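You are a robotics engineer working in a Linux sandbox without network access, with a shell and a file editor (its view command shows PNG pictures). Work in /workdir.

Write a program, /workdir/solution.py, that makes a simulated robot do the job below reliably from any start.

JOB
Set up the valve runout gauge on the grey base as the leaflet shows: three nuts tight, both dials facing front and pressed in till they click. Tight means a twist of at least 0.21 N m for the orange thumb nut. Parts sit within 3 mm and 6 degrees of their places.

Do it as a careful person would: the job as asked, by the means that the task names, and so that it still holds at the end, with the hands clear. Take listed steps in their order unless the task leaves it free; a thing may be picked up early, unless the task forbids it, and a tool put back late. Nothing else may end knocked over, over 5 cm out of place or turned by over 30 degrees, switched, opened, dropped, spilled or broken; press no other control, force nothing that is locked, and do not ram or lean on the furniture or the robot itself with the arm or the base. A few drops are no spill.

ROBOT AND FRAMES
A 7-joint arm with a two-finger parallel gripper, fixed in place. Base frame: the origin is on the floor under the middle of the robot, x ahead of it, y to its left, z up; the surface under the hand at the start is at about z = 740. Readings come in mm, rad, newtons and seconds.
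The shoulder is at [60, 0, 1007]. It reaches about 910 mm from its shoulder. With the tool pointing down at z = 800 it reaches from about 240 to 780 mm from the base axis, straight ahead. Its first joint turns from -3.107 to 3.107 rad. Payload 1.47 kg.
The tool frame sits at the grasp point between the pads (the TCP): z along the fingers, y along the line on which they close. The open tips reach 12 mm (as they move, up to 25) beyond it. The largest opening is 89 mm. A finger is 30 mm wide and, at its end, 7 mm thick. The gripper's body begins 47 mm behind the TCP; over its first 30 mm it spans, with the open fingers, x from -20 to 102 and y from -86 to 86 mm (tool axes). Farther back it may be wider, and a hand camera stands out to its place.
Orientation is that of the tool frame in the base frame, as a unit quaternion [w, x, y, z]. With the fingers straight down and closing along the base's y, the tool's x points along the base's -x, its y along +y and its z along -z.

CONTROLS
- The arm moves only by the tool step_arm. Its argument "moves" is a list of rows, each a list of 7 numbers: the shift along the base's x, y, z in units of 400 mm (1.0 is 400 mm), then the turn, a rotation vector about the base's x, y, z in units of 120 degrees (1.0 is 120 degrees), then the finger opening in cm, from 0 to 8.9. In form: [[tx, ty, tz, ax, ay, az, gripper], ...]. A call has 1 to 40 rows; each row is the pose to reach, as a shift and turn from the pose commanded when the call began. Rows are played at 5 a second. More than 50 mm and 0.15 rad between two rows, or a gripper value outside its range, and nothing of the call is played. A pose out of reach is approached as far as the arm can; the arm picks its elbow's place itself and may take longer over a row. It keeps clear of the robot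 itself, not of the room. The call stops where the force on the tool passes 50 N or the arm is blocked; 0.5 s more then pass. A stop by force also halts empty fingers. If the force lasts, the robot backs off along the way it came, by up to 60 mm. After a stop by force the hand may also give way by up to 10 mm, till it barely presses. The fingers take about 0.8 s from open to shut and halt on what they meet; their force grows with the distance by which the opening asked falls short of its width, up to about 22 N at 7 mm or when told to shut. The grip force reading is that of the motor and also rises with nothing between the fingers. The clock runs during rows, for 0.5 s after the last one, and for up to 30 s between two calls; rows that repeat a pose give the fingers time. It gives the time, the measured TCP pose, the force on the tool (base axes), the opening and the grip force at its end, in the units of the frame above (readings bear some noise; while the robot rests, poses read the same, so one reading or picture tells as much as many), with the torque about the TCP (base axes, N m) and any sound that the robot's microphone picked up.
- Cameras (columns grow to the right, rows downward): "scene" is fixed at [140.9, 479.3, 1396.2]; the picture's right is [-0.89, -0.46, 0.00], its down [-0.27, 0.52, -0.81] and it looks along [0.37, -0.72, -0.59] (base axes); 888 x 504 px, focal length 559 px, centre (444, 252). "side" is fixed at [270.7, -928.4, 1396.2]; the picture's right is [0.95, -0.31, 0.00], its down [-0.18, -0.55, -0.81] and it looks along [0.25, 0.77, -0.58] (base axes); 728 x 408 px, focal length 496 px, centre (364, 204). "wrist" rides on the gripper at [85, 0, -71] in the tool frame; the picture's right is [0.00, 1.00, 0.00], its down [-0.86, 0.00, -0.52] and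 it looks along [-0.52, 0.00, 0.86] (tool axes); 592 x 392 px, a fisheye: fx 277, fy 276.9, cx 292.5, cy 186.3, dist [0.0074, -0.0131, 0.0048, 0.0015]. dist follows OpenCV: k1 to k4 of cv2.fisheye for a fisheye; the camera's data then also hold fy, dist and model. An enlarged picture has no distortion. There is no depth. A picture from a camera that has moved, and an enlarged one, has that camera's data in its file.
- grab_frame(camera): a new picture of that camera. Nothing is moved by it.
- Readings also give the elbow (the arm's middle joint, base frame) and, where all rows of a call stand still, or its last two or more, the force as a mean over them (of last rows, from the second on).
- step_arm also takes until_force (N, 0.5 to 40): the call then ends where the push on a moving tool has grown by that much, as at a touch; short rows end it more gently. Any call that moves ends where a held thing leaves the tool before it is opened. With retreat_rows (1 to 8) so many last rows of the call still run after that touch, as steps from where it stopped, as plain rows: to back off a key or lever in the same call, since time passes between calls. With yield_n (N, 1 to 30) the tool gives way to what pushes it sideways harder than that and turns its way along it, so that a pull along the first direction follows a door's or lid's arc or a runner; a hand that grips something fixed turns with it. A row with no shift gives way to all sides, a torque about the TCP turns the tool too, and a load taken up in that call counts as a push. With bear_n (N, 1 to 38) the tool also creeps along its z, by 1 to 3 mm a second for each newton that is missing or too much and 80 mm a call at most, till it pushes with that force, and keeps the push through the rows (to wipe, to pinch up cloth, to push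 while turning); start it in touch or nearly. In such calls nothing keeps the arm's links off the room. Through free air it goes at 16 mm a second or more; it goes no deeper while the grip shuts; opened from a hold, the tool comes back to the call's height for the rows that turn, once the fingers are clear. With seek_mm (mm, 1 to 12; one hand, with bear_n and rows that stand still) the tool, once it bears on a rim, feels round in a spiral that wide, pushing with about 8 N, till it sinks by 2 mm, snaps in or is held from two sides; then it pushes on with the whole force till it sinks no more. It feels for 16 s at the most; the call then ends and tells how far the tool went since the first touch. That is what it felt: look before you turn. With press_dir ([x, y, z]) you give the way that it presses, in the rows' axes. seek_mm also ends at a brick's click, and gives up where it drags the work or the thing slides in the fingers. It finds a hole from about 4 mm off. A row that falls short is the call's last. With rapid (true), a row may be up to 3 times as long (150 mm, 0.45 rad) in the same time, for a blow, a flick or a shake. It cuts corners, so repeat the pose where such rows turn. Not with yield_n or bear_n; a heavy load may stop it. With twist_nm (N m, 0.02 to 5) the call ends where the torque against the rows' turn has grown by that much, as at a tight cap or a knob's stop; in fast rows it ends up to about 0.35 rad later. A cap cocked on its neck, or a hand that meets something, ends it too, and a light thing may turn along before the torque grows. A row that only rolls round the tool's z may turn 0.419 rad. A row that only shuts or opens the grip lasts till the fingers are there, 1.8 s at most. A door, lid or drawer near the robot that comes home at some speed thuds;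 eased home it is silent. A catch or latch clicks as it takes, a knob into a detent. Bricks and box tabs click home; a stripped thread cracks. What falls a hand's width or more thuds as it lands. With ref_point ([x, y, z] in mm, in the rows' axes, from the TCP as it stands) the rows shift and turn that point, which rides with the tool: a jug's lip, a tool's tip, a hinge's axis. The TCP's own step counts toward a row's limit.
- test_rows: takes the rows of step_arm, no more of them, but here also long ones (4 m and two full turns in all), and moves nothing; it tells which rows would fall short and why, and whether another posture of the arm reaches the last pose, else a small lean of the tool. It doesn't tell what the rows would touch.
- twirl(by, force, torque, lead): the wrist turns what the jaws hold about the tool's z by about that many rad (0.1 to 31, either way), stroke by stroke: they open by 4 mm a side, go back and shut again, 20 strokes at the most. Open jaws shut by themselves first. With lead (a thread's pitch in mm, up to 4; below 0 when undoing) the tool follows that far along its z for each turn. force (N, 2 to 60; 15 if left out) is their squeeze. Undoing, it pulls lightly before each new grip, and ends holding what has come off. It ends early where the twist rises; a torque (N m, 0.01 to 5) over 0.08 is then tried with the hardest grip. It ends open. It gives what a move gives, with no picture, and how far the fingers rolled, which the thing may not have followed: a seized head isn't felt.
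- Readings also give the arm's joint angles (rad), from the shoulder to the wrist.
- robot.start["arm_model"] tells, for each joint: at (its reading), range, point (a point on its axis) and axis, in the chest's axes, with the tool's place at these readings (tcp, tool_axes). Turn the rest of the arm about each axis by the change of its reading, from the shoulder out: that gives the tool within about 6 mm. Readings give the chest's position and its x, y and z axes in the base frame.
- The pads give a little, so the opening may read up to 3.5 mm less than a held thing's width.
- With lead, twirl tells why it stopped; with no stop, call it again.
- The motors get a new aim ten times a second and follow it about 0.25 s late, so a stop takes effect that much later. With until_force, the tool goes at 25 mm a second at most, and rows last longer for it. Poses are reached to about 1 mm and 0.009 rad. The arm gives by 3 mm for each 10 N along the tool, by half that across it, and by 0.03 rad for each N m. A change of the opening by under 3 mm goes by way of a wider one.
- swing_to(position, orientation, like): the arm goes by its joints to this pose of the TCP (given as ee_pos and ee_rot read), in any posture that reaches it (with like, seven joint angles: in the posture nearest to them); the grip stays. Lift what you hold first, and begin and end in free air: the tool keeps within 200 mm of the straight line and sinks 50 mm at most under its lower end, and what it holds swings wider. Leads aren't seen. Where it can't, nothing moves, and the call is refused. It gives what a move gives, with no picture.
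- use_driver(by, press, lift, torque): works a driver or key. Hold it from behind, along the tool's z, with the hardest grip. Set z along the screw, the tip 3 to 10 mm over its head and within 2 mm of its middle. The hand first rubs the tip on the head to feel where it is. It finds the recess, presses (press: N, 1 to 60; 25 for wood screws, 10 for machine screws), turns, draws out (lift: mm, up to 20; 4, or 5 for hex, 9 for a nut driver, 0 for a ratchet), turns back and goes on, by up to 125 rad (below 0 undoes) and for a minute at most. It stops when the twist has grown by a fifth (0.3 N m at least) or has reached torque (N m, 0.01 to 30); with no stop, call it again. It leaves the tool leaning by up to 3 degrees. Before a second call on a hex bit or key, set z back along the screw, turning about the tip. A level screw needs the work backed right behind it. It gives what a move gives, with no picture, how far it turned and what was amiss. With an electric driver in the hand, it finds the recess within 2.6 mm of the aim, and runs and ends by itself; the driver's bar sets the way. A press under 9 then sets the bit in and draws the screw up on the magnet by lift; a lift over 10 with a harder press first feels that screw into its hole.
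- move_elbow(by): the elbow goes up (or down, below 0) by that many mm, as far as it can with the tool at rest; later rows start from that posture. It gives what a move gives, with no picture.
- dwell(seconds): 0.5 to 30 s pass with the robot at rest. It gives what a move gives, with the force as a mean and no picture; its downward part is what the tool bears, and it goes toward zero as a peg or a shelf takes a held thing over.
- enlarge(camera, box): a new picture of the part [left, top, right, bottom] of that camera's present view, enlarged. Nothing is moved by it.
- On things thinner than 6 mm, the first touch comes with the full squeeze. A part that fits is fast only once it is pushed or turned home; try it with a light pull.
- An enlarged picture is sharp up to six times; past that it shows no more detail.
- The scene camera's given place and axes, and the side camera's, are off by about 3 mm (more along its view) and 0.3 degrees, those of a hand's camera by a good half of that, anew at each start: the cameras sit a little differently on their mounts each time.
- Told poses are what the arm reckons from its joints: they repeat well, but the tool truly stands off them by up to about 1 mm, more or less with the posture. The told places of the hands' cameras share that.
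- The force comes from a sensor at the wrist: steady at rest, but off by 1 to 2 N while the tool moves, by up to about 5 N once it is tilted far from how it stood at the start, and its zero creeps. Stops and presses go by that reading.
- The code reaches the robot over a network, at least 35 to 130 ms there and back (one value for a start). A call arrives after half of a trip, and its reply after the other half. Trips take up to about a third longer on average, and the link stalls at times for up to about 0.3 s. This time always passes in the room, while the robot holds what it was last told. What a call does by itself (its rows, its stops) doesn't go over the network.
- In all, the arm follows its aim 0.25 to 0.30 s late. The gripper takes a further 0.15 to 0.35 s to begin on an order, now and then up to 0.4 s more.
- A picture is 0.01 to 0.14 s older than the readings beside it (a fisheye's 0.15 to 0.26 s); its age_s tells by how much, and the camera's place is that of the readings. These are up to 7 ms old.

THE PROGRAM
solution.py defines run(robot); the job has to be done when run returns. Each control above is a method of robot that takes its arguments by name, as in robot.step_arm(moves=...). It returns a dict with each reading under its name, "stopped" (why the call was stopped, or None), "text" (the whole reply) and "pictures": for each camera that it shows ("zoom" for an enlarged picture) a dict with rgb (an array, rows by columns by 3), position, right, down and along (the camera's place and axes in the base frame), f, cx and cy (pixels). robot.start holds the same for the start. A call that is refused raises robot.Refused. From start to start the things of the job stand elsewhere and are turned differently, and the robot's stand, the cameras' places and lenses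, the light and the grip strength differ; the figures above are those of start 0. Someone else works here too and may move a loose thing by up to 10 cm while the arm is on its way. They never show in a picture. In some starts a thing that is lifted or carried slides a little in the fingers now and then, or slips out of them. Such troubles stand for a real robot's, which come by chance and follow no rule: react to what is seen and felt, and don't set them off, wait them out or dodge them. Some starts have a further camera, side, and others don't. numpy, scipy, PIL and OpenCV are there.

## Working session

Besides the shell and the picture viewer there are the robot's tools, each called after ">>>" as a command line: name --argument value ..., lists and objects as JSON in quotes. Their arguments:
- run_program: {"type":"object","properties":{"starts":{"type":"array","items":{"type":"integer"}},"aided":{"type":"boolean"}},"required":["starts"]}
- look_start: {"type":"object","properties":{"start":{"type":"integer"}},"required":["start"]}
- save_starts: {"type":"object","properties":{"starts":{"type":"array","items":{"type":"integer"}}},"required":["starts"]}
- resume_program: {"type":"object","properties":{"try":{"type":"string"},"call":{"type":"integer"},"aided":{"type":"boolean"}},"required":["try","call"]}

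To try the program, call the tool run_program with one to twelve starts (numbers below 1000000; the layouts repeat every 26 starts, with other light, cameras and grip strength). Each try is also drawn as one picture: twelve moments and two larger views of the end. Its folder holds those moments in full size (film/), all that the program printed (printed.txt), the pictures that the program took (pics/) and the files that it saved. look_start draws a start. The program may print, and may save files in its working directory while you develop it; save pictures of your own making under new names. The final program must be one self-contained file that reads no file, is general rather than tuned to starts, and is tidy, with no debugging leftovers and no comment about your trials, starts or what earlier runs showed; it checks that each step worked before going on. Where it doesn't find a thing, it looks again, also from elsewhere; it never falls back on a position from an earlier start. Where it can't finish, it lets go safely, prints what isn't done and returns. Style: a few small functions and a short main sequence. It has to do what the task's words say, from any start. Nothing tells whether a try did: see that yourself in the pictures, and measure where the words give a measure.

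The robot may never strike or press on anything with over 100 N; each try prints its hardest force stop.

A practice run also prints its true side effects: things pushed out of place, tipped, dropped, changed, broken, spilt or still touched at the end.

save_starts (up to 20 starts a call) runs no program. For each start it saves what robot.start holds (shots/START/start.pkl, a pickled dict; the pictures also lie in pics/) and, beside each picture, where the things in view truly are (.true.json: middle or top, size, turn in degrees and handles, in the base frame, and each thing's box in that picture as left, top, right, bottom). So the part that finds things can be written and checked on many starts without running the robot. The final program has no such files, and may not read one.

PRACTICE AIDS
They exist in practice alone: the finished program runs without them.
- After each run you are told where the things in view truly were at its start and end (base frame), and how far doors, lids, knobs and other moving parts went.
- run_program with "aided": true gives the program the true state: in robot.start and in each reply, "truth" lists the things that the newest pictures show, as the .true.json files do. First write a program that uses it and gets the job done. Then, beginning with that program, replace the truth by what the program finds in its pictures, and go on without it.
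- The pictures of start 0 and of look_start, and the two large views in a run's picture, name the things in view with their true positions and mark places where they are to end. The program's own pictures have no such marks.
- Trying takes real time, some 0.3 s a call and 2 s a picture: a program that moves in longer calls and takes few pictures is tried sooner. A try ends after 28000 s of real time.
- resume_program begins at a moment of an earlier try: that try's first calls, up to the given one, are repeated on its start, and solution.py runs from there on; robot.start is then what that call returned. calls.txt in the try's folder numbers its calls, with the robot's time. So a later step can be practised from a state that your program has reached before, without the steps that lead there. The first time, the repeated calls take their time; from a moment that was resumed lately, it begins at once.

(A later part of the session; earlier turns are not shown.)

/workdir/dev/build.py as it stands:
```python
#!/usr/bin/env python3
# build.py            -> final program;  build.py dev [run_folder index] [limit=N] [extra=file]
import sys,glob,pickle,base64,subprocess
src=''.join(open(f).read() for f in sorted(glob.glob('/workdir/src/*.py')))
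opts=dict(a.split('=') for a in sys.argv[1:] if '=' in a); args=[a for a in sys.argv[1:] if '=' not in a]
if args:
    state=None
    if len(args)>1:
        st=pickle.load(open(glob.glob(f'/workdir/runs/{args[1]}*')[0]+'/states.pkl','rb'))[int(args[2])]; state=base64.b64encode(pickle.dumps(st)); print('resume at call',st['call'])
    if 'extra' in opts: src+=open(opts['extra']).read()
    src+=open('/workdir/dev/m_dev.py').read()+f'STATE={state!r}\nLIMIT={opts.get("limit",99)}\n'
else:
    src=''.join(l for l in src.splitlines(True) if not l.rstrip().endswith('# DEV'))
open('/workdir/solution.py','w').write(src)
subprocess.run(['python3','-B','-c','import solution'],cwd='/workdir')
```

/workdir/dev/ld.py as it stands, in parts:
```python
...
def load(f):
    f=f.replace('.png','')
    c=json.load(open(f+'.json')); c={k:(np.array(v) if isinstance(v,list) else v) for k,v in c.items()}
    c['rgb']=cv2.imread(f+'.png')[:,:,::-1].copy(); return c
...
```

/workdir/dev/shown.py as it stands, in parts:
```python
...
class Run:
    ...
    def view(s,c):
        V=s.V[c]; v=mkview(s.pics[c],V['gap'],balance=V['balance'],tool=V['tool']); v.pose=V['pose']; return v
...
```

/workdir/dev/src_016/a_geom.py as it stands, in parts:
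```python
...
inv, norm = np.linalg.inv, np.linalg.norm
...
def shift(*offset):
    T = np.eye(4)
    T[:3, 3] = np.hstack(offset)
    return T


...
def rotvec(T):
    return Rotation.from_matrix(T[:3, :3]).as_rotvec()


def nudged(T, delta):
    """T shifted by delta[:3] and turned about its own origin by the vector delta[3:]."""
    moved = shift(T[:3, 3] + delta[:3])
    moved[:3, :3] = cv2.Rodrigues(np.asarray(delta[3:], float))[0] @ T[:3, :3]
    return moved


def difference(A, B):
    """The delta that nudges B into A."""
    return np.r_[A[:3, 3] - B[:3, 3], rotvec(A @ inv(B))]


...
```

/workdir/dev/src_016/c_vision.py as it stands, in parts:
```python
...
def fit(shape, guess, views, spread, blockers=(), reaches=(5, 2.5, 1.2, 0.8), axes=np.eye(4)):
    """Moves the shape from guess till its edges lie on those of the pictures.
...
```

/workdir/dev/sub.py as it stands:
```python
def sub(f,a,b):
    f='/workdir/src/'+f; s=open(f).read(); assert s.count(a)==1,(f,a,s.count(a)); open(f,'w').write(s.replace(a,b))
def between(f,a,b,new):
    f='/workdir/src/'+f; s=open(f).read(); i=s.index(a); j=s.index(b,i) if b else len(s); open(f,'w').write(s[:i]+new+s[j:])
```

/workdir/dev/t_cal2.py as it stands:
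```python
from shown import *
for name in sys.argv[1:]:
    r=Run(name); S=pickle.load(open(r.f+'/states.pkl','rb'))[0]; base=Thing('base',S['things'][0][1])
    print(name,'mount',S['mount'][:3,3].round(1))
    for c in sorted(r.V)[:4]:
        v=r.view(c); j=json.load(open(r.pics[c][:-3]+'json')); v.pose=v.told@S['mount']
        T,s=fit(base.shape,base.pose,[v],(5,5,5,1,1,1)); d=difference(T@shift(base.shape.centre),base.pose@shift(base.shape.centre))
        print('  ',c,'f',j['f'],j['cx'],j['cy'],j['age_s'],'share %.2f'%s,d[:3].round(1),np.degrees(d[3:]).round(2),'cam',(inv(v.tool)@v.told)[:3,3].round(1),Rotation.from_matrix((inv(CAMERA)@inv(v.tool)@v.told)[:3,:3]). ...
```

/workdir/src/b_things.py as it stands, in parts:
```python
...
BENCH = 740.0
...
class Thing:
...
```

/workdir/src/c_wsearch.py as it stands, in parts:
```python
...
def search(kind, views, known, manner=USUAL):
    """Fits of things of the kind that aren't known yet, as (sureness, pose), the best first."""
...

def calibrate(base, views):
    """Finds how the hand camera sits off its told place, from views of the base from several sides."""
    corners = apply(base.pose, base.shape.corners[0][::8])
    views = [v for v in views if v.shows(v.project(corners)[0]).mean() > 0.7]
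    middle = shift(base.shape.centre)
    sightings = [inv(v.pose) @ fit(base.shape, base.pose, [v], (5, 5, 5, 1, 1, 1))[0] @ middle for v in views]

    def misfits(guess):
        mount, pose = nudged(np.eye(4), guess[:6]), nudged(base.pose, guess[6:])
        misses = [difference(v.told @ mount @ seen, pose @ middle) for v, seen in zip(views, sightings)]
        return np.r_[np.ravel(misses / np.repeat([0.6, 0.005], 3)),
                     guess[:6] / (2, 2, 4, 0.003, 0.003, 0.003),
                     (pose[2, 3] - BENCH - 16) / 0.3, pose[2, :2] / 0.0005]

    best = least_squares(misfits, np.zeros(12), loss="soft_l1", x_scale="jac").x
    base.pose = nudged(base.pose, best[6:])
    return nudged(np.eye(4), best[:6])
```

```bash
cd /workdir/dev && cat shown.py && ls ../runs | tr '\n' ' ' && df -h /workdir | tail -1 && nproc && python3 t_cal2.py 018_start9 017_start9 018_start0 2>&1 | tail -30
```

```text
# shown.py run_prefix call... : overlays of the logged fits (env S=size, RAW=1, Z=zoom)
from data import *
class Run:
    def __init__(s,name):
        s.f=glob.glob(f'/workdir/runs/{name}*')[0]; s.V=pickle.load(open(s.f+'/views.pkl','rb'))
        s.pics={int(p.split('/')[-1][:-9]):p for p in glob.glob(s.f+'/pics/*zoom.png')}
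        ps=[s.pics[k] for k in sorted(s.pics)]; at=lambda p: np.array(json.load(open(p[:-3]+'json'))['position'])
        while norm(at(ps[0])-s.V[min(s.V)]['pose'][:3,3])>8: ps.pop(0)
        s.pics=dict(zip(sorted(s.V),ps))
    def view(s,c):
        V=s.V[c]; v=mkview(s.pics[c],V['gap'],balance=V['balance'],tool=V['tool']); v.pose=V['pose']; return v
if __name__=='__main__':
    size=int(os.environ.get('S',500)); ims=[]; zoom=float(os.environ.get('Z',1))
    for a in sys.argv[1:]:
        if '_' in a or a.startswith('0'): r=Run(a); continue
        c=int(a); v=r.view(c); items=[(SHAPES[k],T) for _,k,T in r.V[c]['draw']]
        if zoom>1: im=overlay(v,items[:1],crop=(592,592),scale=zoom)
        else: im=overlay(v,items) if items and not os.environ.get('RAW') else v.rgb[:,:,::-1].copy()
        cv2.putText(im,str(c),(5,20),0,0.7,(255,255,255),2); ims.append(cv2.resize(im,(size,size),interpolation=cv2.INTER_AREA))
    grid(ims,min(len(ims),1500//size),'/tmp/a.png')
001_start0 003_start0 004_start0 005_start0 006_start0 007_start0 007_start7 008_start0 008_start12 008_start4 008_start7 009_start1 009_start10 009_start11 009_start2 009_start3 009_start5 009_start6 009_start8 009_start9 010_start0 010_start4 011_start0 012_start4 013_start4 014_start4 015_start0 015_start12 015_start4 015_start7 016_start1 016_start2 016_start3 016_start4 017_start10 017_start2 017_start5 017_start6 017_start8 017_start9 018_start0 018_start10 018_start11 018_start12 018_start2 018_start3 018_start7 018_start9 /dev/vda        252G  3.2G   78G   4% /
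2
018_start9 mount [-0.5 -0.3 -0.8]
   3 f 354.5 297.0 296.6 0.203 share 0.99 [ 0.1  0.3 -0.2] [-0.08 -0.01 -0.  ] cam [ 85.9   0.  -70.5] [-0.1  0.  -0.1]
   5 f 435.4 297.1 296.5 0.189 share 0.98 [ 0.1 -3.8  0.1] [-0.09 -0.18 -0.06] cam [ 85.    0.8 -70.5] [ 0.   0.1 -0. ]
   7 f 435.4 297.1 296.5 0.186 share 0.99 [0.8 0.2 0.5] [-0.01 -0.   -0.1 ] cam [ 85.8  -0.4 -70.4] [-0.   0.1 -0. ]
   11 f 435.4 297.1 296.5 0.189 share 0.98 [ 4.4 -1.  -0. ] [ 0.16 -0.08 -0.08] cam [ 84.8  -1.1 -70.6] [-0.  0. -0.]
017_start9 mount [ 0.4 -1.  -0.6]
   3 f 354.5 297.0 296.6 0.19 share 0.99 [ 0.   0.4 -0.5] [-0.   -0.11  0.02] cam [ 85.9   0.1 -70.6] [-0.1  0.  -0. ]
   5 f 435.4 297.1 296.5 0.208 share 0.98 [ 0.3 -1.6 -0.3] [-0.08 -0.22  0.  ] cam [ 85.1   1.  -70.5] [-0.1 -0.   0. ]
   7 f 435.4 297.1 296.5 0.205 share 0.99 [0.5 0.5 0. ] [-0.05  0.03 -0.05] cam [ 85.8  -0.4 -70.6] [-0.  0. -0.]
   11 f 435.4 297.1 296.5 0.201 share 0.98 [ 2.4 -0.1 -0.1] [ 0.15 -0.09 -0.02] cam [ 84.9  -1.  -70.7] [-0.   0.  -0.1]
018_start0 mount [ 0.4  0.7 -2.9]
   3 f 354.5 297.0 296.6 0.212 share 0.98 [-0.2  0.1  0.8] [ 0.08 -0.18 -0.  ] cam [ 84.1  -0.3 -71.2] [ 0.1  0.  -0.1]
   5 f 435.4 297.1 296.5 0.211 share 0.98 [ 0.3 -0.1 -0.2] [ 0.   -0.07  0.01] cam [ 85.4  -1.  -70.8] [-0.  0.  0.]
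   7 f 435.4 297.1 296.5 0.237 share 0.99 [-0.   0.  -0.3] [ 0.02  0.02 -0.03] cam [ 84.   -0.3 -70.8] [-0.1 -0.  -0. ]
   9 f 435.4 297.1 296.5 0.227 share 0.97 [ 0.  -0.2 -0.3] [0.05 0.04 0.03] cam [ 85.6   1.3 -70.7] [-0.1 -0.   0. ]
```

```bash
cd /workdir/dev && head -20 ../runs/018_start9/log.txt | cut -c1-260 && cat > t_cal3.py <<'EOF'
from shown import *
import time
for name in sys.argv[1:]:
    r=Run(name); S=pickle.load(open(r.f+'/states.pkl','rb'))[0]; base=Thing('base',S['things'][0][1])
    views=[r.view(c) for c in sorted(r.V)[:4]]
    for v in views: v.pose=v.told
    base=Thing('base',search('base',views[:1],[])[0][1])
    middle = shift(base.shape.centre)
    sightings = [inv(v.pose) @ fit(base.shape, base.pose, [v], (5, 5, 5, 1, 1, 1))[0] @ middle for v in views]
    def misfits(guess):
        mount, pose = nudged(np.eye(4), guess[:6]), nudged(base.pose, guess[6:])
        misses = [difference(v.told @ mount @ seen, pose @ middle) for v, seen in zip(views, sightings)]
        return np.r_[np.ravel(misses / np.repeat([0.6, 0.005], 3)),
                     guess[:6] / (2, 2, 4, 0.003, 0.003, 0.003),
                     (pose[2, 3] - BENCH - 16) / 0.3, pose[2, :2] / 0.0005]
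    print(name)
    for kw in (dict(loss="soft_l1", x_scale="jac"),dict(),dict(method='lm')):
        s=least_squares(misfits,np.zeros(12),**kw); print(kw,s.status,s.nfev,'cost %.1f'%s.cost,s.x[:3].round(1),np.degrees(s.x[3:6]).round(2),nudged(base.pose,s.x[6:])[:3,3].round(1),'maxres',abs(s.fun).max().round(1))
    print((s.fun[:24].reshape(4,6)*np.repeat([0.6,0.286],3)).round(2))
EOF
python3 t_cal3.py 018_start9 017_start9 018_start0 018_start3
```

```text
1    . step_arm 2  t 1.10 [379.7, 95.7, 1145.6] F [-0.2, 0.2, -0.1] T [-0.03, -0.03, -0.01] gap 88.90 q [ 1.2 -0.6 -0.6  1.9 -0.3  1.7 -2.5] 
2    . step_arm 28  t 7.30 [565.1, -0.2, 1145.3] F [0.2, -0.1, 0.2] T [0.02, 0.04, 0.02] gap 88.90 q [ 0.5 -0.3 -0.4  2.1 -0.2  0.9  0.2] 
3 look
4    . step_arm 23  t 16.10 [676.6, -30.9, 943.8] F [0.1, -0.1, 0.0] T [0.01, 0.02, 0.01] gap 88.90 q [ 0.2  0.6 -0.5  1.3  0.4  1.4 -2.1] 
5 look
6    . step_arm 18  t 20.40 [703.4, -53.4, 944.2] F [0.1, 0.3, 0.0] T [-0.05, 0.01, -0.01] gap 88.90 q [ 0.5  0.6 -0.9  1.5  0.6  1.1 -0.4] 
7 look
8    . step_arm 5  t 22.90 [578.1, -42.6, 999.6] F [-0.1, -0.1, 0.0] T [0.01, -0.02, 0.0] gap 88.90 q [ 1.   0.  -1.1  2.   0.1  1.  -0.1] 
9    . swing_to 0 {'position': [578.1, -42.6, 999.6], 'orientation': [-0.001, 0.996, 0.001, 0.088], 'like': [-0.08280679234442853, 0.3, 0, 1.6, 0, 1.2, -0.09262318015748415]} t 25.90 [577.7, -42.2, 999.3] F [0.2, -0.1, 0.2] T [0.03, 0.03, 0.0] gap 88.90 q [ 0.
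10    . step_arm 20  t 30.50 [677.2, -75.4, 944.0] F [0.2, -0.1, -0.4] T [0.01, 0.02, -0.01] gap 88.90 q [ 0.3  0.6 -0.5  1.3  0.1  1.3  1.6] 
11 look
11 base <[677.4 -23.6 756. ] [ 0.  -0.  -0.1]> mount <[-0.5 -0.3 -0.8] [0.1 0.1 0. ]>
11 === state 0 stop real 37 MB 166
12    . step_arm 2  t 32.00 [677.2, -76.0, 1005.7] F [0.3, 0.0, -0.2] T [0.0, 0.04, -0.02] gap 88.90 q [ 0.3  0.6 -0.5  1.2  0.1  1.4  1.6] 
13    . step_arm 14  t 35.50 [483.2, -335.2, 1004.8] F [0.1, -0.1, -0.5] T [-0.01, 0.03, -0.03] gap 88.90 q [ 0.2  0.3 -0.8  1.7 -0.4  1.2  1.7] 
14 look
15    . step_arm 13  t 38.80 [688.0, -336.1, 1005.4] F [0.0, -0.1, 0.1] T [0.02, 0.0, -0.02] gap 88.90 q [-0.1  0.6 -0.5  1.4 -0.1  0.8  0.7] 
16 look
17    . step_arm 10  t 41.50 [694.5, -149.1, 1005.6] F [0.2, -0.3, 0.2] T [0.05, 0.02, 0.01] gap 88.90 q [ 0.1  0.3 -0.3  1.8 -0.2  0.6  0.4] 
18 look
018_start9
{'loss': 'soft_l1', 'x_scale': 'jac'} 2 8 cost 12.5 [-0.5 -0.3 -0.8] [0.11 0.05 0.05] [677.4 -23.6 756. ] maxres 6.4
{} 3 10 cost 26.1 [-0.7 -1.1 -1.3] [0.06 0.11 0.12] [677.2 -24.5 756.1] maxres 3.8
{'method': 'lm'} 2 4 cost 26.1 [-0.7 -1.1 -1.3] [0.06 0.11 0.12] [677.2 -24.5 756.1] maxres 3.8
[[ 0.45  0.89  0.48 -0.11  0.04 -0.05]
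 [ 0.15 -2.29  0.27 -0.11 -0.27 -0.06]
 [ 1.6   1.02  0.63 -0.1   0.05 -0.1 ]
 [-2.2   0.39 -1.16  0.27 -0.27  0.2 ]]
017_start9
{'loss': 'soft_l1', 'x_scale': 'jac'} 2 13 cost 12.2 [ 0.4 -1.  -0.6] [0.12 0.11 0.02] [678.2 -25.1 756. ] maxres 8.3
{} 2 7 cost 27.8 [-0.9 -0.9 -0.6] [0.05 0.16 0.11] [676.9 -24.9 756. ] maxres 4.2
{'method': 'lm'} 2 4 cost 27.8 [-0.9 -0.9 -0.6] [0.05 0.16 0.11] [676.9 -24.9 756. ] maxres 4.2
[[ 0.52  1.09 -0.4  -0.05 -0.06 -0.02]
 [ 0.61 -2.36 -0.24 -0.12 -0.32  0.01]
 [ 1.38  1.46  0.08 -0.14  0.08 -0.05]
 [-2.51 -0.2   0.72  0.17 -0.05  0.06]]
018_start0
{'loss': 'soft_l1', 'x_scale': 'jac'} 2 8 cost 2.7 [ 0.4  0.7 -2.9] [-0.05 -0.06 -0.05] [ 676.9 -175.8  756. ] maxres 2.1
{} 2 7 cost 3.5 [ 0.6  0.6 -2.8] [-0.06 -0.1  -0.04] [ 676.9 -175.8  756. ] maxres 1.6
{'method': 'lm'} 2 4 cost 3.5 [ 0.6  0.6 -2.8] [-0.06 -0.1  -0.04] [ 676.9 -175.8  756. ] maxres 1.6
[[-0.3   0.33  0.98  0.18 -0.16  0.01]
 [ 0.32 -0.14 -0.3  -0.01 -0.04  0.01]
 [-0.02 -0.02 -0.39  0.07  0.03 -0.04]
 [ 0.   -0.17 -0.41  0.07 -0.01  0.02]]
018_start3
{'loss': 'soft_l1', 'x_scale': 'jac'} 2 11 cost 2.8 [-2.3 -0.6  1. ] [0.12 0.   0.04] [677.7 -76.  756. ] maxres 1.5
{} 4 10 cost 3.3 [-2.3 -0.5  0.9] [0.13 0.   0.04] [677.7 -76.  756. ] maxres 1.3
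{'method': 'lm'} 2 4 cost 3.3 [-2.3 -0.5  0.9] [0.13 0.   0.04] [677.7 -76.  756. ] maxres 1.3
[[ 0.14 -0.   -0.79 -0.26 -0.07  0.01]
 [-0.01  0.03  0.24  0.05 -0.05  0.01]
 [ 0.04 -0.03  0.36  0.18  0.06 -0.02]
 [-0.18 -0.01  0.23  0.23 -0.05  0.  ]]
```

```bash
cd /workdir/dev && cat > t_cal3.py <<'EOF'
from shown import *
import time
for name in sys.argv[1:]:
    r=Run(name)
    views=[r.view(c) for c in sorted(r.V)[:4]]
    for v in views: v.pose=v.told
    base=Thing('base',search('base',views[:1],[])[0][1])
    print(name, base.pose[:3,3].round(1))
    for v in views:
      for reaches in ((5,2.5,1.2,0.8),(12,8,5,2.5,1.2,0.8)):
        T,s=fit(base.shape, base.pose, [v], (5, 5, 5, 1, 1, 1),reaches=reaches); print('  %.2f'%s,difference(T,base.pose)[:3].round(1),end='')
      print()
EOF
python3 t_cal3.py 018_start9 017_start9 018_start0 018_start3
```

```text
018_start9 [675.9 -23.1 756. ]
  0.99 [ 0.2 -0.2 -0.9]  0.99 [ 0.2 -0.2 -0.9]
  0.98 [ 2.1 -5.5 -0.5]  0.98 [ 2.1 -5.5 -0.4]
  0.99 [ 1.1 -0.6  0. ]  0.99 [ 1.1 -0.6  0.1]
  0.47 [-0.7  0.9 -1.6]  0.98 [ 5.9 -0.2 -0.3]
017_start9 [676.  -23.1 756. ]
  0.99 [ 0.2 -0.1 -1.1]  0.99 [ 0.2 -0.1 -1. ]
  0.98 [ 2.1 -5.5 -0.4]  0.98 [ 2.  -5.5 -0.4]
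  0.99 [ 1.  -0.5  0. ]  0.99 [ 1.  -0.5  0. ]
  0.46 [-1.5 -0.7  0.8]  0.98 [ 5.9 -0.5  0. ]
018_start0 [ 677.4 -175.2  755.9]
  0.98 [ 0.2 -0.5 -1.3]  0.98 [ 0.2 -0.5 -1.3]
  0.98 [-0.2 -0.9 -3.2]  0.98 [-0.2 -0.9 -3.2]
  0.99 [-0.7 -0.5 -3.3]  0.99 [-0.7 -0.5 -3.3]
  0.97 [-0.5 -0.6 -3.3]  0.97 [-0.5 -0.6 -3.3]
018_start3 [676.2 -78.3 756. ]
  0.98 [ 0.1 -0.1 -0.2]  0.98 [-0.1  0.1  0.2]
  0.97 [3.9 1.9 1.4]  0.97 [3.9 1.9 1.4]
  0.99 [0.7 0.1 1.7]  0.99 [0.7 0.1 1.7]
  0.97 [-0.7  3.6  1.7]  0.97 [-0.7  3.6  1.7]
```

```bash
cd /workdir/dev && python3 - <<'EOF'
from sub import *
between('c_wsearch.py','def calibrate(base, views):','    def misfits','''def calibrate(base, views):
    """Finds how the hand camera sits off its told place, from views of the base from several sides."""
    middle, sightings = shift(base.shape.centre), {}
    for view in views:
        pose, share = fit(base.shape, base.pose, [view], (7, 7, 7, 1, 1, 1), reaches=(14, 9, 5, 2.5, 1.2, 0.8))
        if share > 0.75:
            sightings[view] = inv(view.pose) @ pose @ middle

''')
sub('c_wsearch.py','''        misses = [difference(v.told @ mount @ seen, pose @ middle) for v, seen in zip(views, sightings)]
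        return np.r_[np.ravel(misses / np.repeat([0.6, 0.005], 3)),
                     guess[:6] / (2, 2, 4, 0.003, 0.003, 0.003),''','''        misses = [difference(view.told @ mount @ seen, pose @ middle) for view, seen in sightings.items()]
        return np.r_[np.ravel(np.reshape(misses, (-1, 6)) / np.repeat([0.6, 0.005], 3)),
                     guess[:6] / (2.5, 2.5, 4, 0.003, 0.003, 0.003), guess[6:] / (50, 50, 50, 1, 1, 1),''')
EOF
python3 build.py dev && cat > t_cal3.py <<'EOF'
from shown import *
for name in sys.argv[1:]:
    r=Run(name)
    views=[r.view(c) for c in sorted(r.V)[:4]]
    for v in views: v.pose=v.told
    base=Thing('base',search('base',views[:1],[])[0][1])
    M=calibrate(base,views); out=[]
    for v in views:
        v.pose=v.told@M
        T,s=fit(base.shape,base.pose,[v],(5,5,5,1,1,1)); d=difference(T@shift(base.shape.centre),base.pose@shift(base.shape.centre)); out.append('%.2f %.1f'%(s,norm(d[:3])))
    print(name,'mount',M[:3,3].round(1),np.degrees(rotvec(M)).round(2),'base',base.pose[:3,3].round(1),' | '.join(out))
EOF
head -5 data.py; python3 t_cal3.py 018_start9 017_start9 018_start0 018_start3 018_start2 018_start7 018_start10 018_start11 018_start12 017_start5 017_start6 017_start8 016_start1 016_start4
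```

```text
import sys; sys.path.insert(0,'/workdir/dev')
from dv import *
import os
LIB=lib(*[f for f in sorted(glob.glob('/workdir/src/*.py')) if 'z_main' not in f],'/workdir/dev/draw.py'); LIB['log']=print; globals().update(LIB)
NAMES={'blue vee block':'vee','red end stop':'stop','master valve':'valve','yellow roller arm':'roller','tall black spacer':'black','short brass spacer':'brass','green dial arm':'arm','dial indicator':'dial','orange thumb nut':'nut','dial holder':'holder','valve rest':'rest'}
018_start9 mount [ 1.8 -1.6 -1. ] [ 0.15  0.04 -0.  ] base [679.3 -25.6 756. ] 0.99 0.3 | 0.98 0.2 | 0.99 0.3 | 0.98 0.3
017_start9 mount [ 1.7 -1.6 -1. ] [ 0.15  0.07 -0.01] base [679.3 -25.7 756. ] 0.99 0.4 | 0.98 0.3 | 0.99 0.2 | 0.98 0.1
018_start0 mount [ 0.4  0.7 -3. ] [-0.05 -0.07 -0.05] base [ 676.9 -175.8  756. ] 0.98 0.9 | 0.98 0.3 | 0.99 0.3 | 0.97 0.3
018_start3 mount [-2.3 -0.6  1. ] [0.13 0.01 0.03] base [677.6 -76.  756. ] 0.98 0.6 | 0.97 0.1 | 0.99 0.2 | 0.97 0.2
018_start2 mount [-1.1 -1.5 -2.2] [ 0.11 -0.01 -0.01] base [678.  -24.8 756. ] 0.99 0.3 | 0.97 0.5 | 0.99 0.1 | 0.97 0.2
018_start7 mount [-0.  -0.2 -3.3] [ 0.14  0.03 -0.03] base [678.7 -75.9 756. ] 0.99 1.5 | 0.98 0.2 | 0.99 0.3 | 0.98 0.1
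018_start10 mount [ 0.3 -0.8 -1.3] [ 0.15  0.03 -0.01] base [677.4 124.1 756. ] 0.97 2.1 | 0.97 0.3 | 0.99 0.2 | 0.98 0.3
018_start11 mount [-1.7 -0.6 -4.2] [ 0.08 -0.    0.01] base [677.6 123.1 756. ] 0.97 2.1 | 0.96 0.3 | 0.97 0.1 | 0.97 0.2
018_start12 mount [-0.5  1.2 -1.9] [ 0.18 -0.09 -0.05] base [677.   24.1 756. ] 0.99 0.9 | 0.98 0.3 | 0.99 0.7 | 0.97 0.2
017_start5 mount [ 0.8 -0.8 -4.2] [-0.05 -0.14 -0.02] base [679.2 -24.9 756. ] 0.99 0.7 | 0.98 0.2 | 0.99 0.4 | 0.98 0.5
017_start6 mount [-0.9 -1.9 -1. ] [ 0.04 -0.14 -0.03] base [676.8 -26.2 756. ] 0.99 0.3 | 0.98 0.2 | 0.99 0.2 | 0.98 0.4
017_start8 mount [-0.6 -1.2 -0.4] [-0.01 -0.15 -0.05] base [678.2  23.6 756. ] 0.99 0.6 | 0.98 0.1 | 0.99 0.2 | 0.98 0.2
016_start1 mount [-0.4 -0.7  1.7] [0.03 0.01 0.  ] base [676.9 -76.1 756. ] 0.99 1.0 | 0.98 0.5 | 0.98 0.2 | 0.98 0.1
016_start4 mount [ 0.2 -0.1 -2.3] [-0.06  0.03  0.03] base [678.4 -76.1 756. ] 0.98 0.3 | 0.97 0.2 | 0.99 0.3 | 0.97 0.4
```

```bash
cd /workdir/dev && grep -v '   \.\| look$' ../runs/018_start0/log.txt | awk '$1>=340 && $1<=450' | cut -c1-200 | head -60; python3 - <<'EOF'
from shown import *
r=Run('018_start0')
for c in sorted(r.V):
    if 395<c<430 and r.V[c]['truth']:
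        print(c,[(t['name'],t.get('middle') or t.get('top'),t.get('size'),t.get('turn')) for t in r.V[c]['truth'] if 'nut' in t['name']])
EOF
```

```text
340 confirm nut 1.00 [-0.11 1.19 -0.10 | 0.15 -0.01 -0.00]
342 gripped 27.50 28 [ 0.5  0.4 -0.4] [-0.23 0.34 -0.34 | 0.25 0.21 -0.00]
344 held 0.98 [-0.87 0.43 1.08 | 0.05 0.83 -0.00]
346 MISHAP DROPPED ON PURPOSE
346 === state 17 nut real 1436 MB 326
363 found holder 0.97 <[ 498.2 -424.6  739.7] [ 0.1 -0.3  0. ]>
363 found rest 0.94 <[734.3  -4.9 740. ] [-0.1 -0.  -6.5]>
363 found nut 1.00 <[ 630.  -537.4  740. ] [-0.  -0.   0.1]>
363 found nut 0.96 <[472.2  -6.4 754. ] [-66.9  70.8  66.9]>
363 found dial 0.98 <[ 433.6 -298.   748.2] [-17.8  88.7  17.8]>
363 found dial 0.86 <[ 562.4 -299.1  749. ] [-40.1 -83.4 -40.1]>
363 clutter 1336
363 plan nut 18.64 steps 2 tested 4 w 28 38.00 polar [ -9. -29.  17.] [ 30.  -5. -81.] grip [-3.  0. 33.]
365 confirm nut 1.00 [-0.00 0.19 -0.08 | -0.01 0.00 -0.00]
367 gripped 27.50 28 [ 0.3  0.3 -0.3] [-0.10 0.24 -0.07 | 0.08 -0.03 -0.18]
369 held 0.99 [-1.37 0.75 1.58 | 0.09 0.64 0.05]
371 held 0.97 [0.05 -1.16 0.06 | -0.14 0.61 -0.08]
373 lowered [-0.03 -0.53 -1.78 | 0.01 0.00 -0.29] [0.2 0.2 0.1]
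376 inspect 1.00 [-0.08 0.06 -0.27 | 0.04 -0.04 0.00]
376 === state 18 nut real 1573 MB 326
376 plan nut 8.05 steps 1 tested 2 w 28 38.00 polar [ 0. -0. 39.] [  0.  -0. 131.] grip [-0.  0. 31.]
380 confirm nut 1.00 [-0.36 0.82 -0.14 | 0.05 0.02 -0.02]
382 gripped 27.50 28 [ 0.1  0.3 -0.5] [0.75 0.28 -0.27 | -0.05 -0.13 -0.24]
384 held 0.94 [-0.87 0.49 1.10 | 0.05 0.87 -0.00]
387 held 0.97 [1.45 0.15 0.06 | 0.04 -0.41 -0.00]
387 owner 0.97 [0.45 0.35 -0.55 | 0.02 0.02 -0.03]
389 lowered [0.82 0.35 -1.65 | 0.16 0.37 0.08] [-0.2  0.3  0.6]
403 inspect 0.99 [-0.09 -0.21 0.23 | -0.20 0.02 0.03]
403 === state 19 nut real 1861 MB 326
403 plan nut 6.39 steps 1 tested 2 w 28 52.09 polar [  -0.   -0. -107.] [-0.  0.  0.] grip [17.  0.  8.]
405 confirm nut 1.00 [-0.14 -0.15 -0.28 | -0.23 0.02 -1.22]
407 gripped 31.20 28 [ 0.2  0.2 -0.1] [0.42 0.21 -0.13 | -0.16 -0.16 -0.07]
409 MISHAP the grip failed
409 === state 20 nut real 1877 MB 326
427 found holder 0.97 <[ 497.9 -424.7  739.7] [ 0.1 -0.3  0.1]>
427 found rest 0.94 <[734.3  -4.7 740.1] [-0.  -0.  -6.6]>
427 found nut 0.95 <[471.7  -6.8 753.7] [-66.1  71.6  65.8]>
427 found dial 0.97 <[ 433.6 -298.3  748.2] [-17.7  88.7  17.7]>
427 found dial 0.90 <[ 562.3 -299.4  749. ] [-39.9 -83.4 -39.9]>
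427 clutter 1333
427 plan nut 6.40 steps 1 tested 2 w 28 52.09 polar [  -0.   -0. -105.] [-0.  0.  0.] grip [17.  0.  8.]
429 confirm nut 0.99 [0.30 0.18 -0.27 | -0.21 0.02 0.24]
431 gripped 31.20 28 [ 0.3  0.1 -0.6] [0.04 0.16 -0.39 | -0.06 0.14 -0.00]
433 MISHAP the grip failed
433 === state 21 nut real 1962 MB 326
403 [('orange thumb nut', None, [28.0, 28.0, 16.0], None), ('orange thumb nut', None, [28.0, 28.0, 16.0], None), ('orange thumb nut', None, [28.0, 28.0, 16.0], None)]
405 [('orange thumb nut', None, [28.0, 28.0, 16.0], None), ('orange thumb nut', None, [28.0, 28.0, 16.0], None), ('orange thumb nut', None, [28.0, 28.0, 16.0], None)]
412 [('orange thumb nut', None, [28.0, 28.0, 16.0], None), ('orange thumb nut', None, [28.0, 28.0, 16.0], None), ('orange thumb nut', None, [28.0, 28.0, 16.0], None)]
414 [('orange thumb nut', None, [28.0, 28.0, 16.0], None), ('orange thumb nut', None, [28.0, 28.0, 16.0], None), ('orange thumb nut', None, [28.0, 28.0, 16.0], None)]
416 [('orange thumb nut', None, [28.0, 28.0, 16.0], None), ('orange thumb nut', None, [28.0, 28.0, 16.0], None), ('orange thumb nut', None, [28.0, 28.0, 16.0], None)]
418 [('orange thumb nut', None, [28.0, 28.0, 16.0], None), ('orange thumb nut', None, [28.0, 28.0, 16.0], None), ('orange thumb nut', None, [28.0, 28.0, 16.0], None)]
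421 [('orange thumb nut', None, [28.0, 28.0, 16.0], None), ('orange thumb nut', None, [28.0, 28.0, 16.0], None), ('orange thumb nut', None, [28.0, 28.0, 16.0], None)]
423 [('orange thumb nut', None, [28.0, 28.0, 16.0], None), ('orange thumb nut', None, [28.0, 28.0, 16.0], None), ('orange thumb nut', None, [28.0, 28.0, 16.0], None)]
425 [('orange thumb nut', None, [28.0, 28.0, 16.0], None), ('orange thumb nut', None, [28.0, 28.0, 16.0], None), ('orange thumb nut', None, [28.0, 28.0, 16.0], None), ('black pivot thumb nut', None, [21.0, 21.0, 14.0], None)]
427 [('orange thumb nut', None, [28.0, 28.0, 16.0], None), ('orange thumb nut', None, [28.0, 28.0, 16.0], None), ('orange thumb nut', None, [28.0, 28.0, 16.0], None)]
429 [('orange thumb nut', None, [28.0, 28.0, 16.0], None), ('orange thumb nut', None, [28.0, 28.0, 16.0], None), ('orange thumb nut', None, [28.0, 28.0, 16.0], None)]
```

```bash
cd /workdir/runs && grep -B6 'slipped out' 01[5-8]*/log.txt | cut -c1-330 | sed 's/T \[[^]]*\]//; s/q \[[^]]*\]//' | grep -v ' look$' | tail -60
```

```text
016_start2/log.txt-33 confirm stop 0.96 [-0.55 0.40 -0.52 | 0.65 -0.05 -0.26]
016_start2/log.txt-34    . step_arm 13 {'until_force': 6} t 115.90 [552.1, 207.2, 767.7] F [0.2, -0.2, 0.1]  gap 54.00  
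016_start2/log.txt-35    . step_arm 3  t 118.10 [551.9, 207.0, 768.0] F [-0.1, -0.5, 0.1]  gap 43.90  
016_start2/log.txt-35 gripped 43.90 44 [-0.1 -0.5  0.1] [-0.03 0.82 0.07 | -0.16 0.25 0.04]
016_start2/log.txt-36    . step_arm 12 {'until_force': 15} t 120.50 [552.2, 207.2, 805.1] F [0.0, 0.0, -0.1]  gap 0.00  stopped in row 9: the held thing left the tool
016_start2/log.txt:36 MISHAP it slipped out of the fingers
--
016_start2/log.txt-60 gripped 43.90 44 [ 0.2 -0.6 -0.4] [0.15 0.00 -0.05 | -0.16 0.16 -0.05]
016_start2/log.txt-61    . step_arm 12 {'until_force': 15} t 187.80 [552.1, 206.6, 812.4] F [-0.1, 0.1, -1.2]  gap 43.90  
016_start2/log.txt-62 held 0.98 [-0.88 0.36 0.52 | 0.03 0.70 0.05]
016_start2/log.txt-63    . step_arm 2  t 189.10 [551.4, 206.3, 862.4] F [-0.3, -0.5, -2.1]  gap 43.90  
016_start2/log.txt-64    . step_arm 17  t 192.70 [678.8, -140.9, 808.5] F [0.1, -0.3, -0.1]  gap 0.00  stopped in row 16: the held thing left the tool
016_start2/log.txt:64 MISHAP it slipped out of the fingers
--
017_start2/log.txt-99 confirm roller 1.00 [-0.20 0.12 -0.01 | 0.08 0.15 0.15]
017_start2/log.txt-100    . step_arm 12 {'until_force': 6} t 239.10 [685.1, 268.4, 771.5] F [0.0, -0.1, 0.2]  gap 30.10  
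017_start2/log.txt-101    . step_arm 3  t 241.00 [685.1, 268.4, 771.7] F [-0.4, -0.3, 0.6]  gap 20.00  
017_start2/log.txt-101 gripped 20.00 20 [-0.4 -0.3  0.6] [-0.19 0.08 -0.10 | 0.05 -0.12 -0.24]
017_start2/log.txt-102    . step_arm 13 {'until_force': 15} t 244.20 [685.3, 268.3, 820.1] F [0.1, 0.1, 0.1]  gap 0.00  
017_start2/log.txt:102 MISHAP it slipped out of the fingers
--
017_start9/log.txt-252    . step_arm 5 {'until_force': 3} t 916.70 [724.1, -0.5, 873.4] F [0.3, -2.5, -1.4]  gap 28.10  
017_start9/log.txt-253    . step_arm 1  t 917.60 [724.1, -0.5, 873.4] F [0.2, -2.5, -1.2]  gap 28.10  
017_start9/log.txt-253 MISHAP the thread didn't catch
017_start9/log.txt-253 === state 13 nut real 1640 MB 240
017_start9/log.txt-253 plan nut 4.00 steps 1 tested 2 w 28.00 38.00 polar [  1.  -1. 141.] [  1.  -1. 141.] grip [-1.  1. 32.]
017_start9/log.txt-254    . step_arm 1  t 918.50 [726.0, 5.2, 905.7] F [0.0, 1.3, 2.0]  gap 0.00  
017_start9/log.txt:254 MISHAP it slipped out of the fingers
--
018_start2/log.txt-97 gripped 20.00 20 [-0.5 -0.3  0.7] [0.37 0.28 0.19 | -0.04 -0.20 -0.19]
018_start2/log.txt-98    . step_arm 13 {'until_force': 15} t 234.80 [685.7, 268.8, 819.7] F [-0.4, -0.5, 0.2]  gap 20.00  
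018_start2/log.txt-99 held 0.91 [1.10 0.31 -0.48 | 0.11 0.83 0.04]
018_start2/log.txt-100    . step_arm 2  t 236.50 [685.0, 268.9, 885.2] F [0.0, -0.5, 0.4]  gap 20.00  
018_start2/log.txt-101    . step_arm 29  t 238.60 [688.0, 176.9, 884.1] F [0.4, -1.5, 0.2]  gap 0.00  heard: thud stopped in row 8: the held thing left the tool
018_start2/log.txt:101 MISHAP it slipped out of the fingers
```

```bash
cd /workdir/runs && for d in 016* 017* 018*; do echo $d $(grep -h ' held ' $d/log.txt | awk '{gsub(/[\[\]|]/,""); s=sqrt($4*$4+$6*$6); if (s>3.5 || $8>4 || $8<-4) printf "%s(%.0f,%.0f,%.0fdeg) ", $1,$4,$6,$8}'); done; cat ../dev/t_plan.py
```

```text
016_start1
016_start2 36(12,15,120deg) 64(17,193,-141deg)
016_start3
016_start4 56(3,8,3deg)
017_start10 72(3,8,3deg)
017_start2 103(5,245,269deg)
017_start5
017_start6 262(3,8,3deg)
017_start8
017_start9 59(3,8,3deg) 255(3,919,3deg)
018_start0
018_start10
018_start11
018_start12 49(-5,1,-7deg)
018_start2 101(29,239,177deg)
018_start3
018_start7 312(4,-0,-16deg)
018_start9 60(3,8,3deg) 78(3,8,3deg) 137(3,8,3deg)
from data import *
scenes=pickle.load(open('/workdir/dev/scenes.pkl','rb'))
verbose=len(sys.argv)==2
def log(*a):
    if verbose: print('   ',*a)
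LIB['log']=log
for k in map(int,sys.argv[1:]):
    things=[Thing(*x) for x in scenes[k]]; scene=Scene(things[0]); scene.things=things; t0=time.time(); out=f'{k}: '
    for kind,at,lift in SEATS:
        seat=Place(scene.base.pose@shift(at),scene.base,lift,True); out+=kind
        for n in range(5):
            t=time.time()
            try: p=next_step(kind,seat,scene)
            except Mishap: out+=' NONE'; p=None; break
            thing=p.thing; thing.pose=p.place.pose
            out+=' '+('' if thing.kind==kind else thing.kind)+'%.0f'%(p.cost-4)+('' if p.place.final else 'H' if p.place.owner else 'P')+('skew' if p.opening>p.width+10.5 else '')+('(%.0fs)'%(time.time()-t) if time.time()-t>8 else '')
            if p.place.final: break
        if p is None: thing=[t for t in scene.of_kind(kind) if not t.seated][0]
        thing.pose=seat.pose; thing.seated=True; out+='|'
    print(out,round(time.time()-t0),flush=True)
```

```bash
cd /workdir/dev && (timeout 560 python3 t_plan.py 0 1 2 3 4 5 6 > /tmp/p1.txt 2>&1 & timeout 560 python3 t_plan.py 7 8 9 10 11 12 > /tmp/p2.txt 2>&1; wait; cat /tmp/p1.txt /tmp/p2.txt)
```

```text
0: stop 2|vee 2|vee 1|valve 2|roller 2|nut 4|black 7|brass 4|arm 2|arm 2|nut 14P 4|nut 14P 3|dial 7|dial 16H 1| 8
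1: stop 2|vee 2|vee 2|valve 2|roller 16|nut 3|black 4|brass 4|arm 2|arm 3|nut 3|nut 3|dial 9|dial 14| 3
2: stop 2|vee 2|vee 2|valve 2|roller 2|nut 3|black 4|brass 3|arm 2|arm 3|nut 3|nut 3|dial 8|dial 8| 2
3: stop 2|vee 2|vee 1|valve 3|roller 2|nut 3|black 4|brass 4|arm 2|arm 3|nut 12P 3|nut 13P 3|dial 7|dial 8| 3
4: stop 2|vee 2|vee 2|valve 7|roller 2|nut 3|black 4|brass 4|arm 2|arm 2|nut 4|nut 12P 3|dial 7|dial 8| 3
5: stop 2|vee 2|vee 1|valve 19P 3|roller 2|nut 3|black 4|brass 3|arm 2|arm 2|nut 4|nut 12P 3|dial 7|dial 13| 3
6: stop 2|vee 2|vee 2|valve 2|roller 2|nut 3|black 4|brass 3|arm 2|arm 2|nut 3|nut 3|dial 7|dial 9| 3
7: stop 2|vee 2|vee 1|valve 2|roller 2|nut 3|black 4|brass 4|arm 2|arm 2|nut 4|nut 12P 3|dial 4|dial 15H 1| 10
8: stop 5|vee 2|vee 2|valve 3|roller 2|nut 3|black 4|brass 4|arm 2|arm 3|nut 3|nut 12P 3|dial 7|dial 11| 3
9: stop 2|vee 2|vee 1|valve 2|roller 2|nut 3|black 4|brass 4|arm 2|arm 3|nut 3|nut 4|dial 7|dial 7| 2
10: stop 2|vee 2|vee 8|valve 2|roller 2|nut 3|black 4|brass 3|arm 2|arm 3|nut 3|nut 12P 3|dial 7|dial 17P 7| 3
11: stop 2|vee 2|vee 2|valve 2|roller 11P 2|nut 3|black 4|brass 3|arm 2|arm 2|nut 3|nut 13P 3|dial 7|dial 20P 7| 3
12: stop 2|vee 2|vee 12P 1|valve 2|roller 2|nut 3|black 4|brass 3|arm 2|arm 2|nut 3|nut 4|dial 17H 1|dial 8| 3
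```

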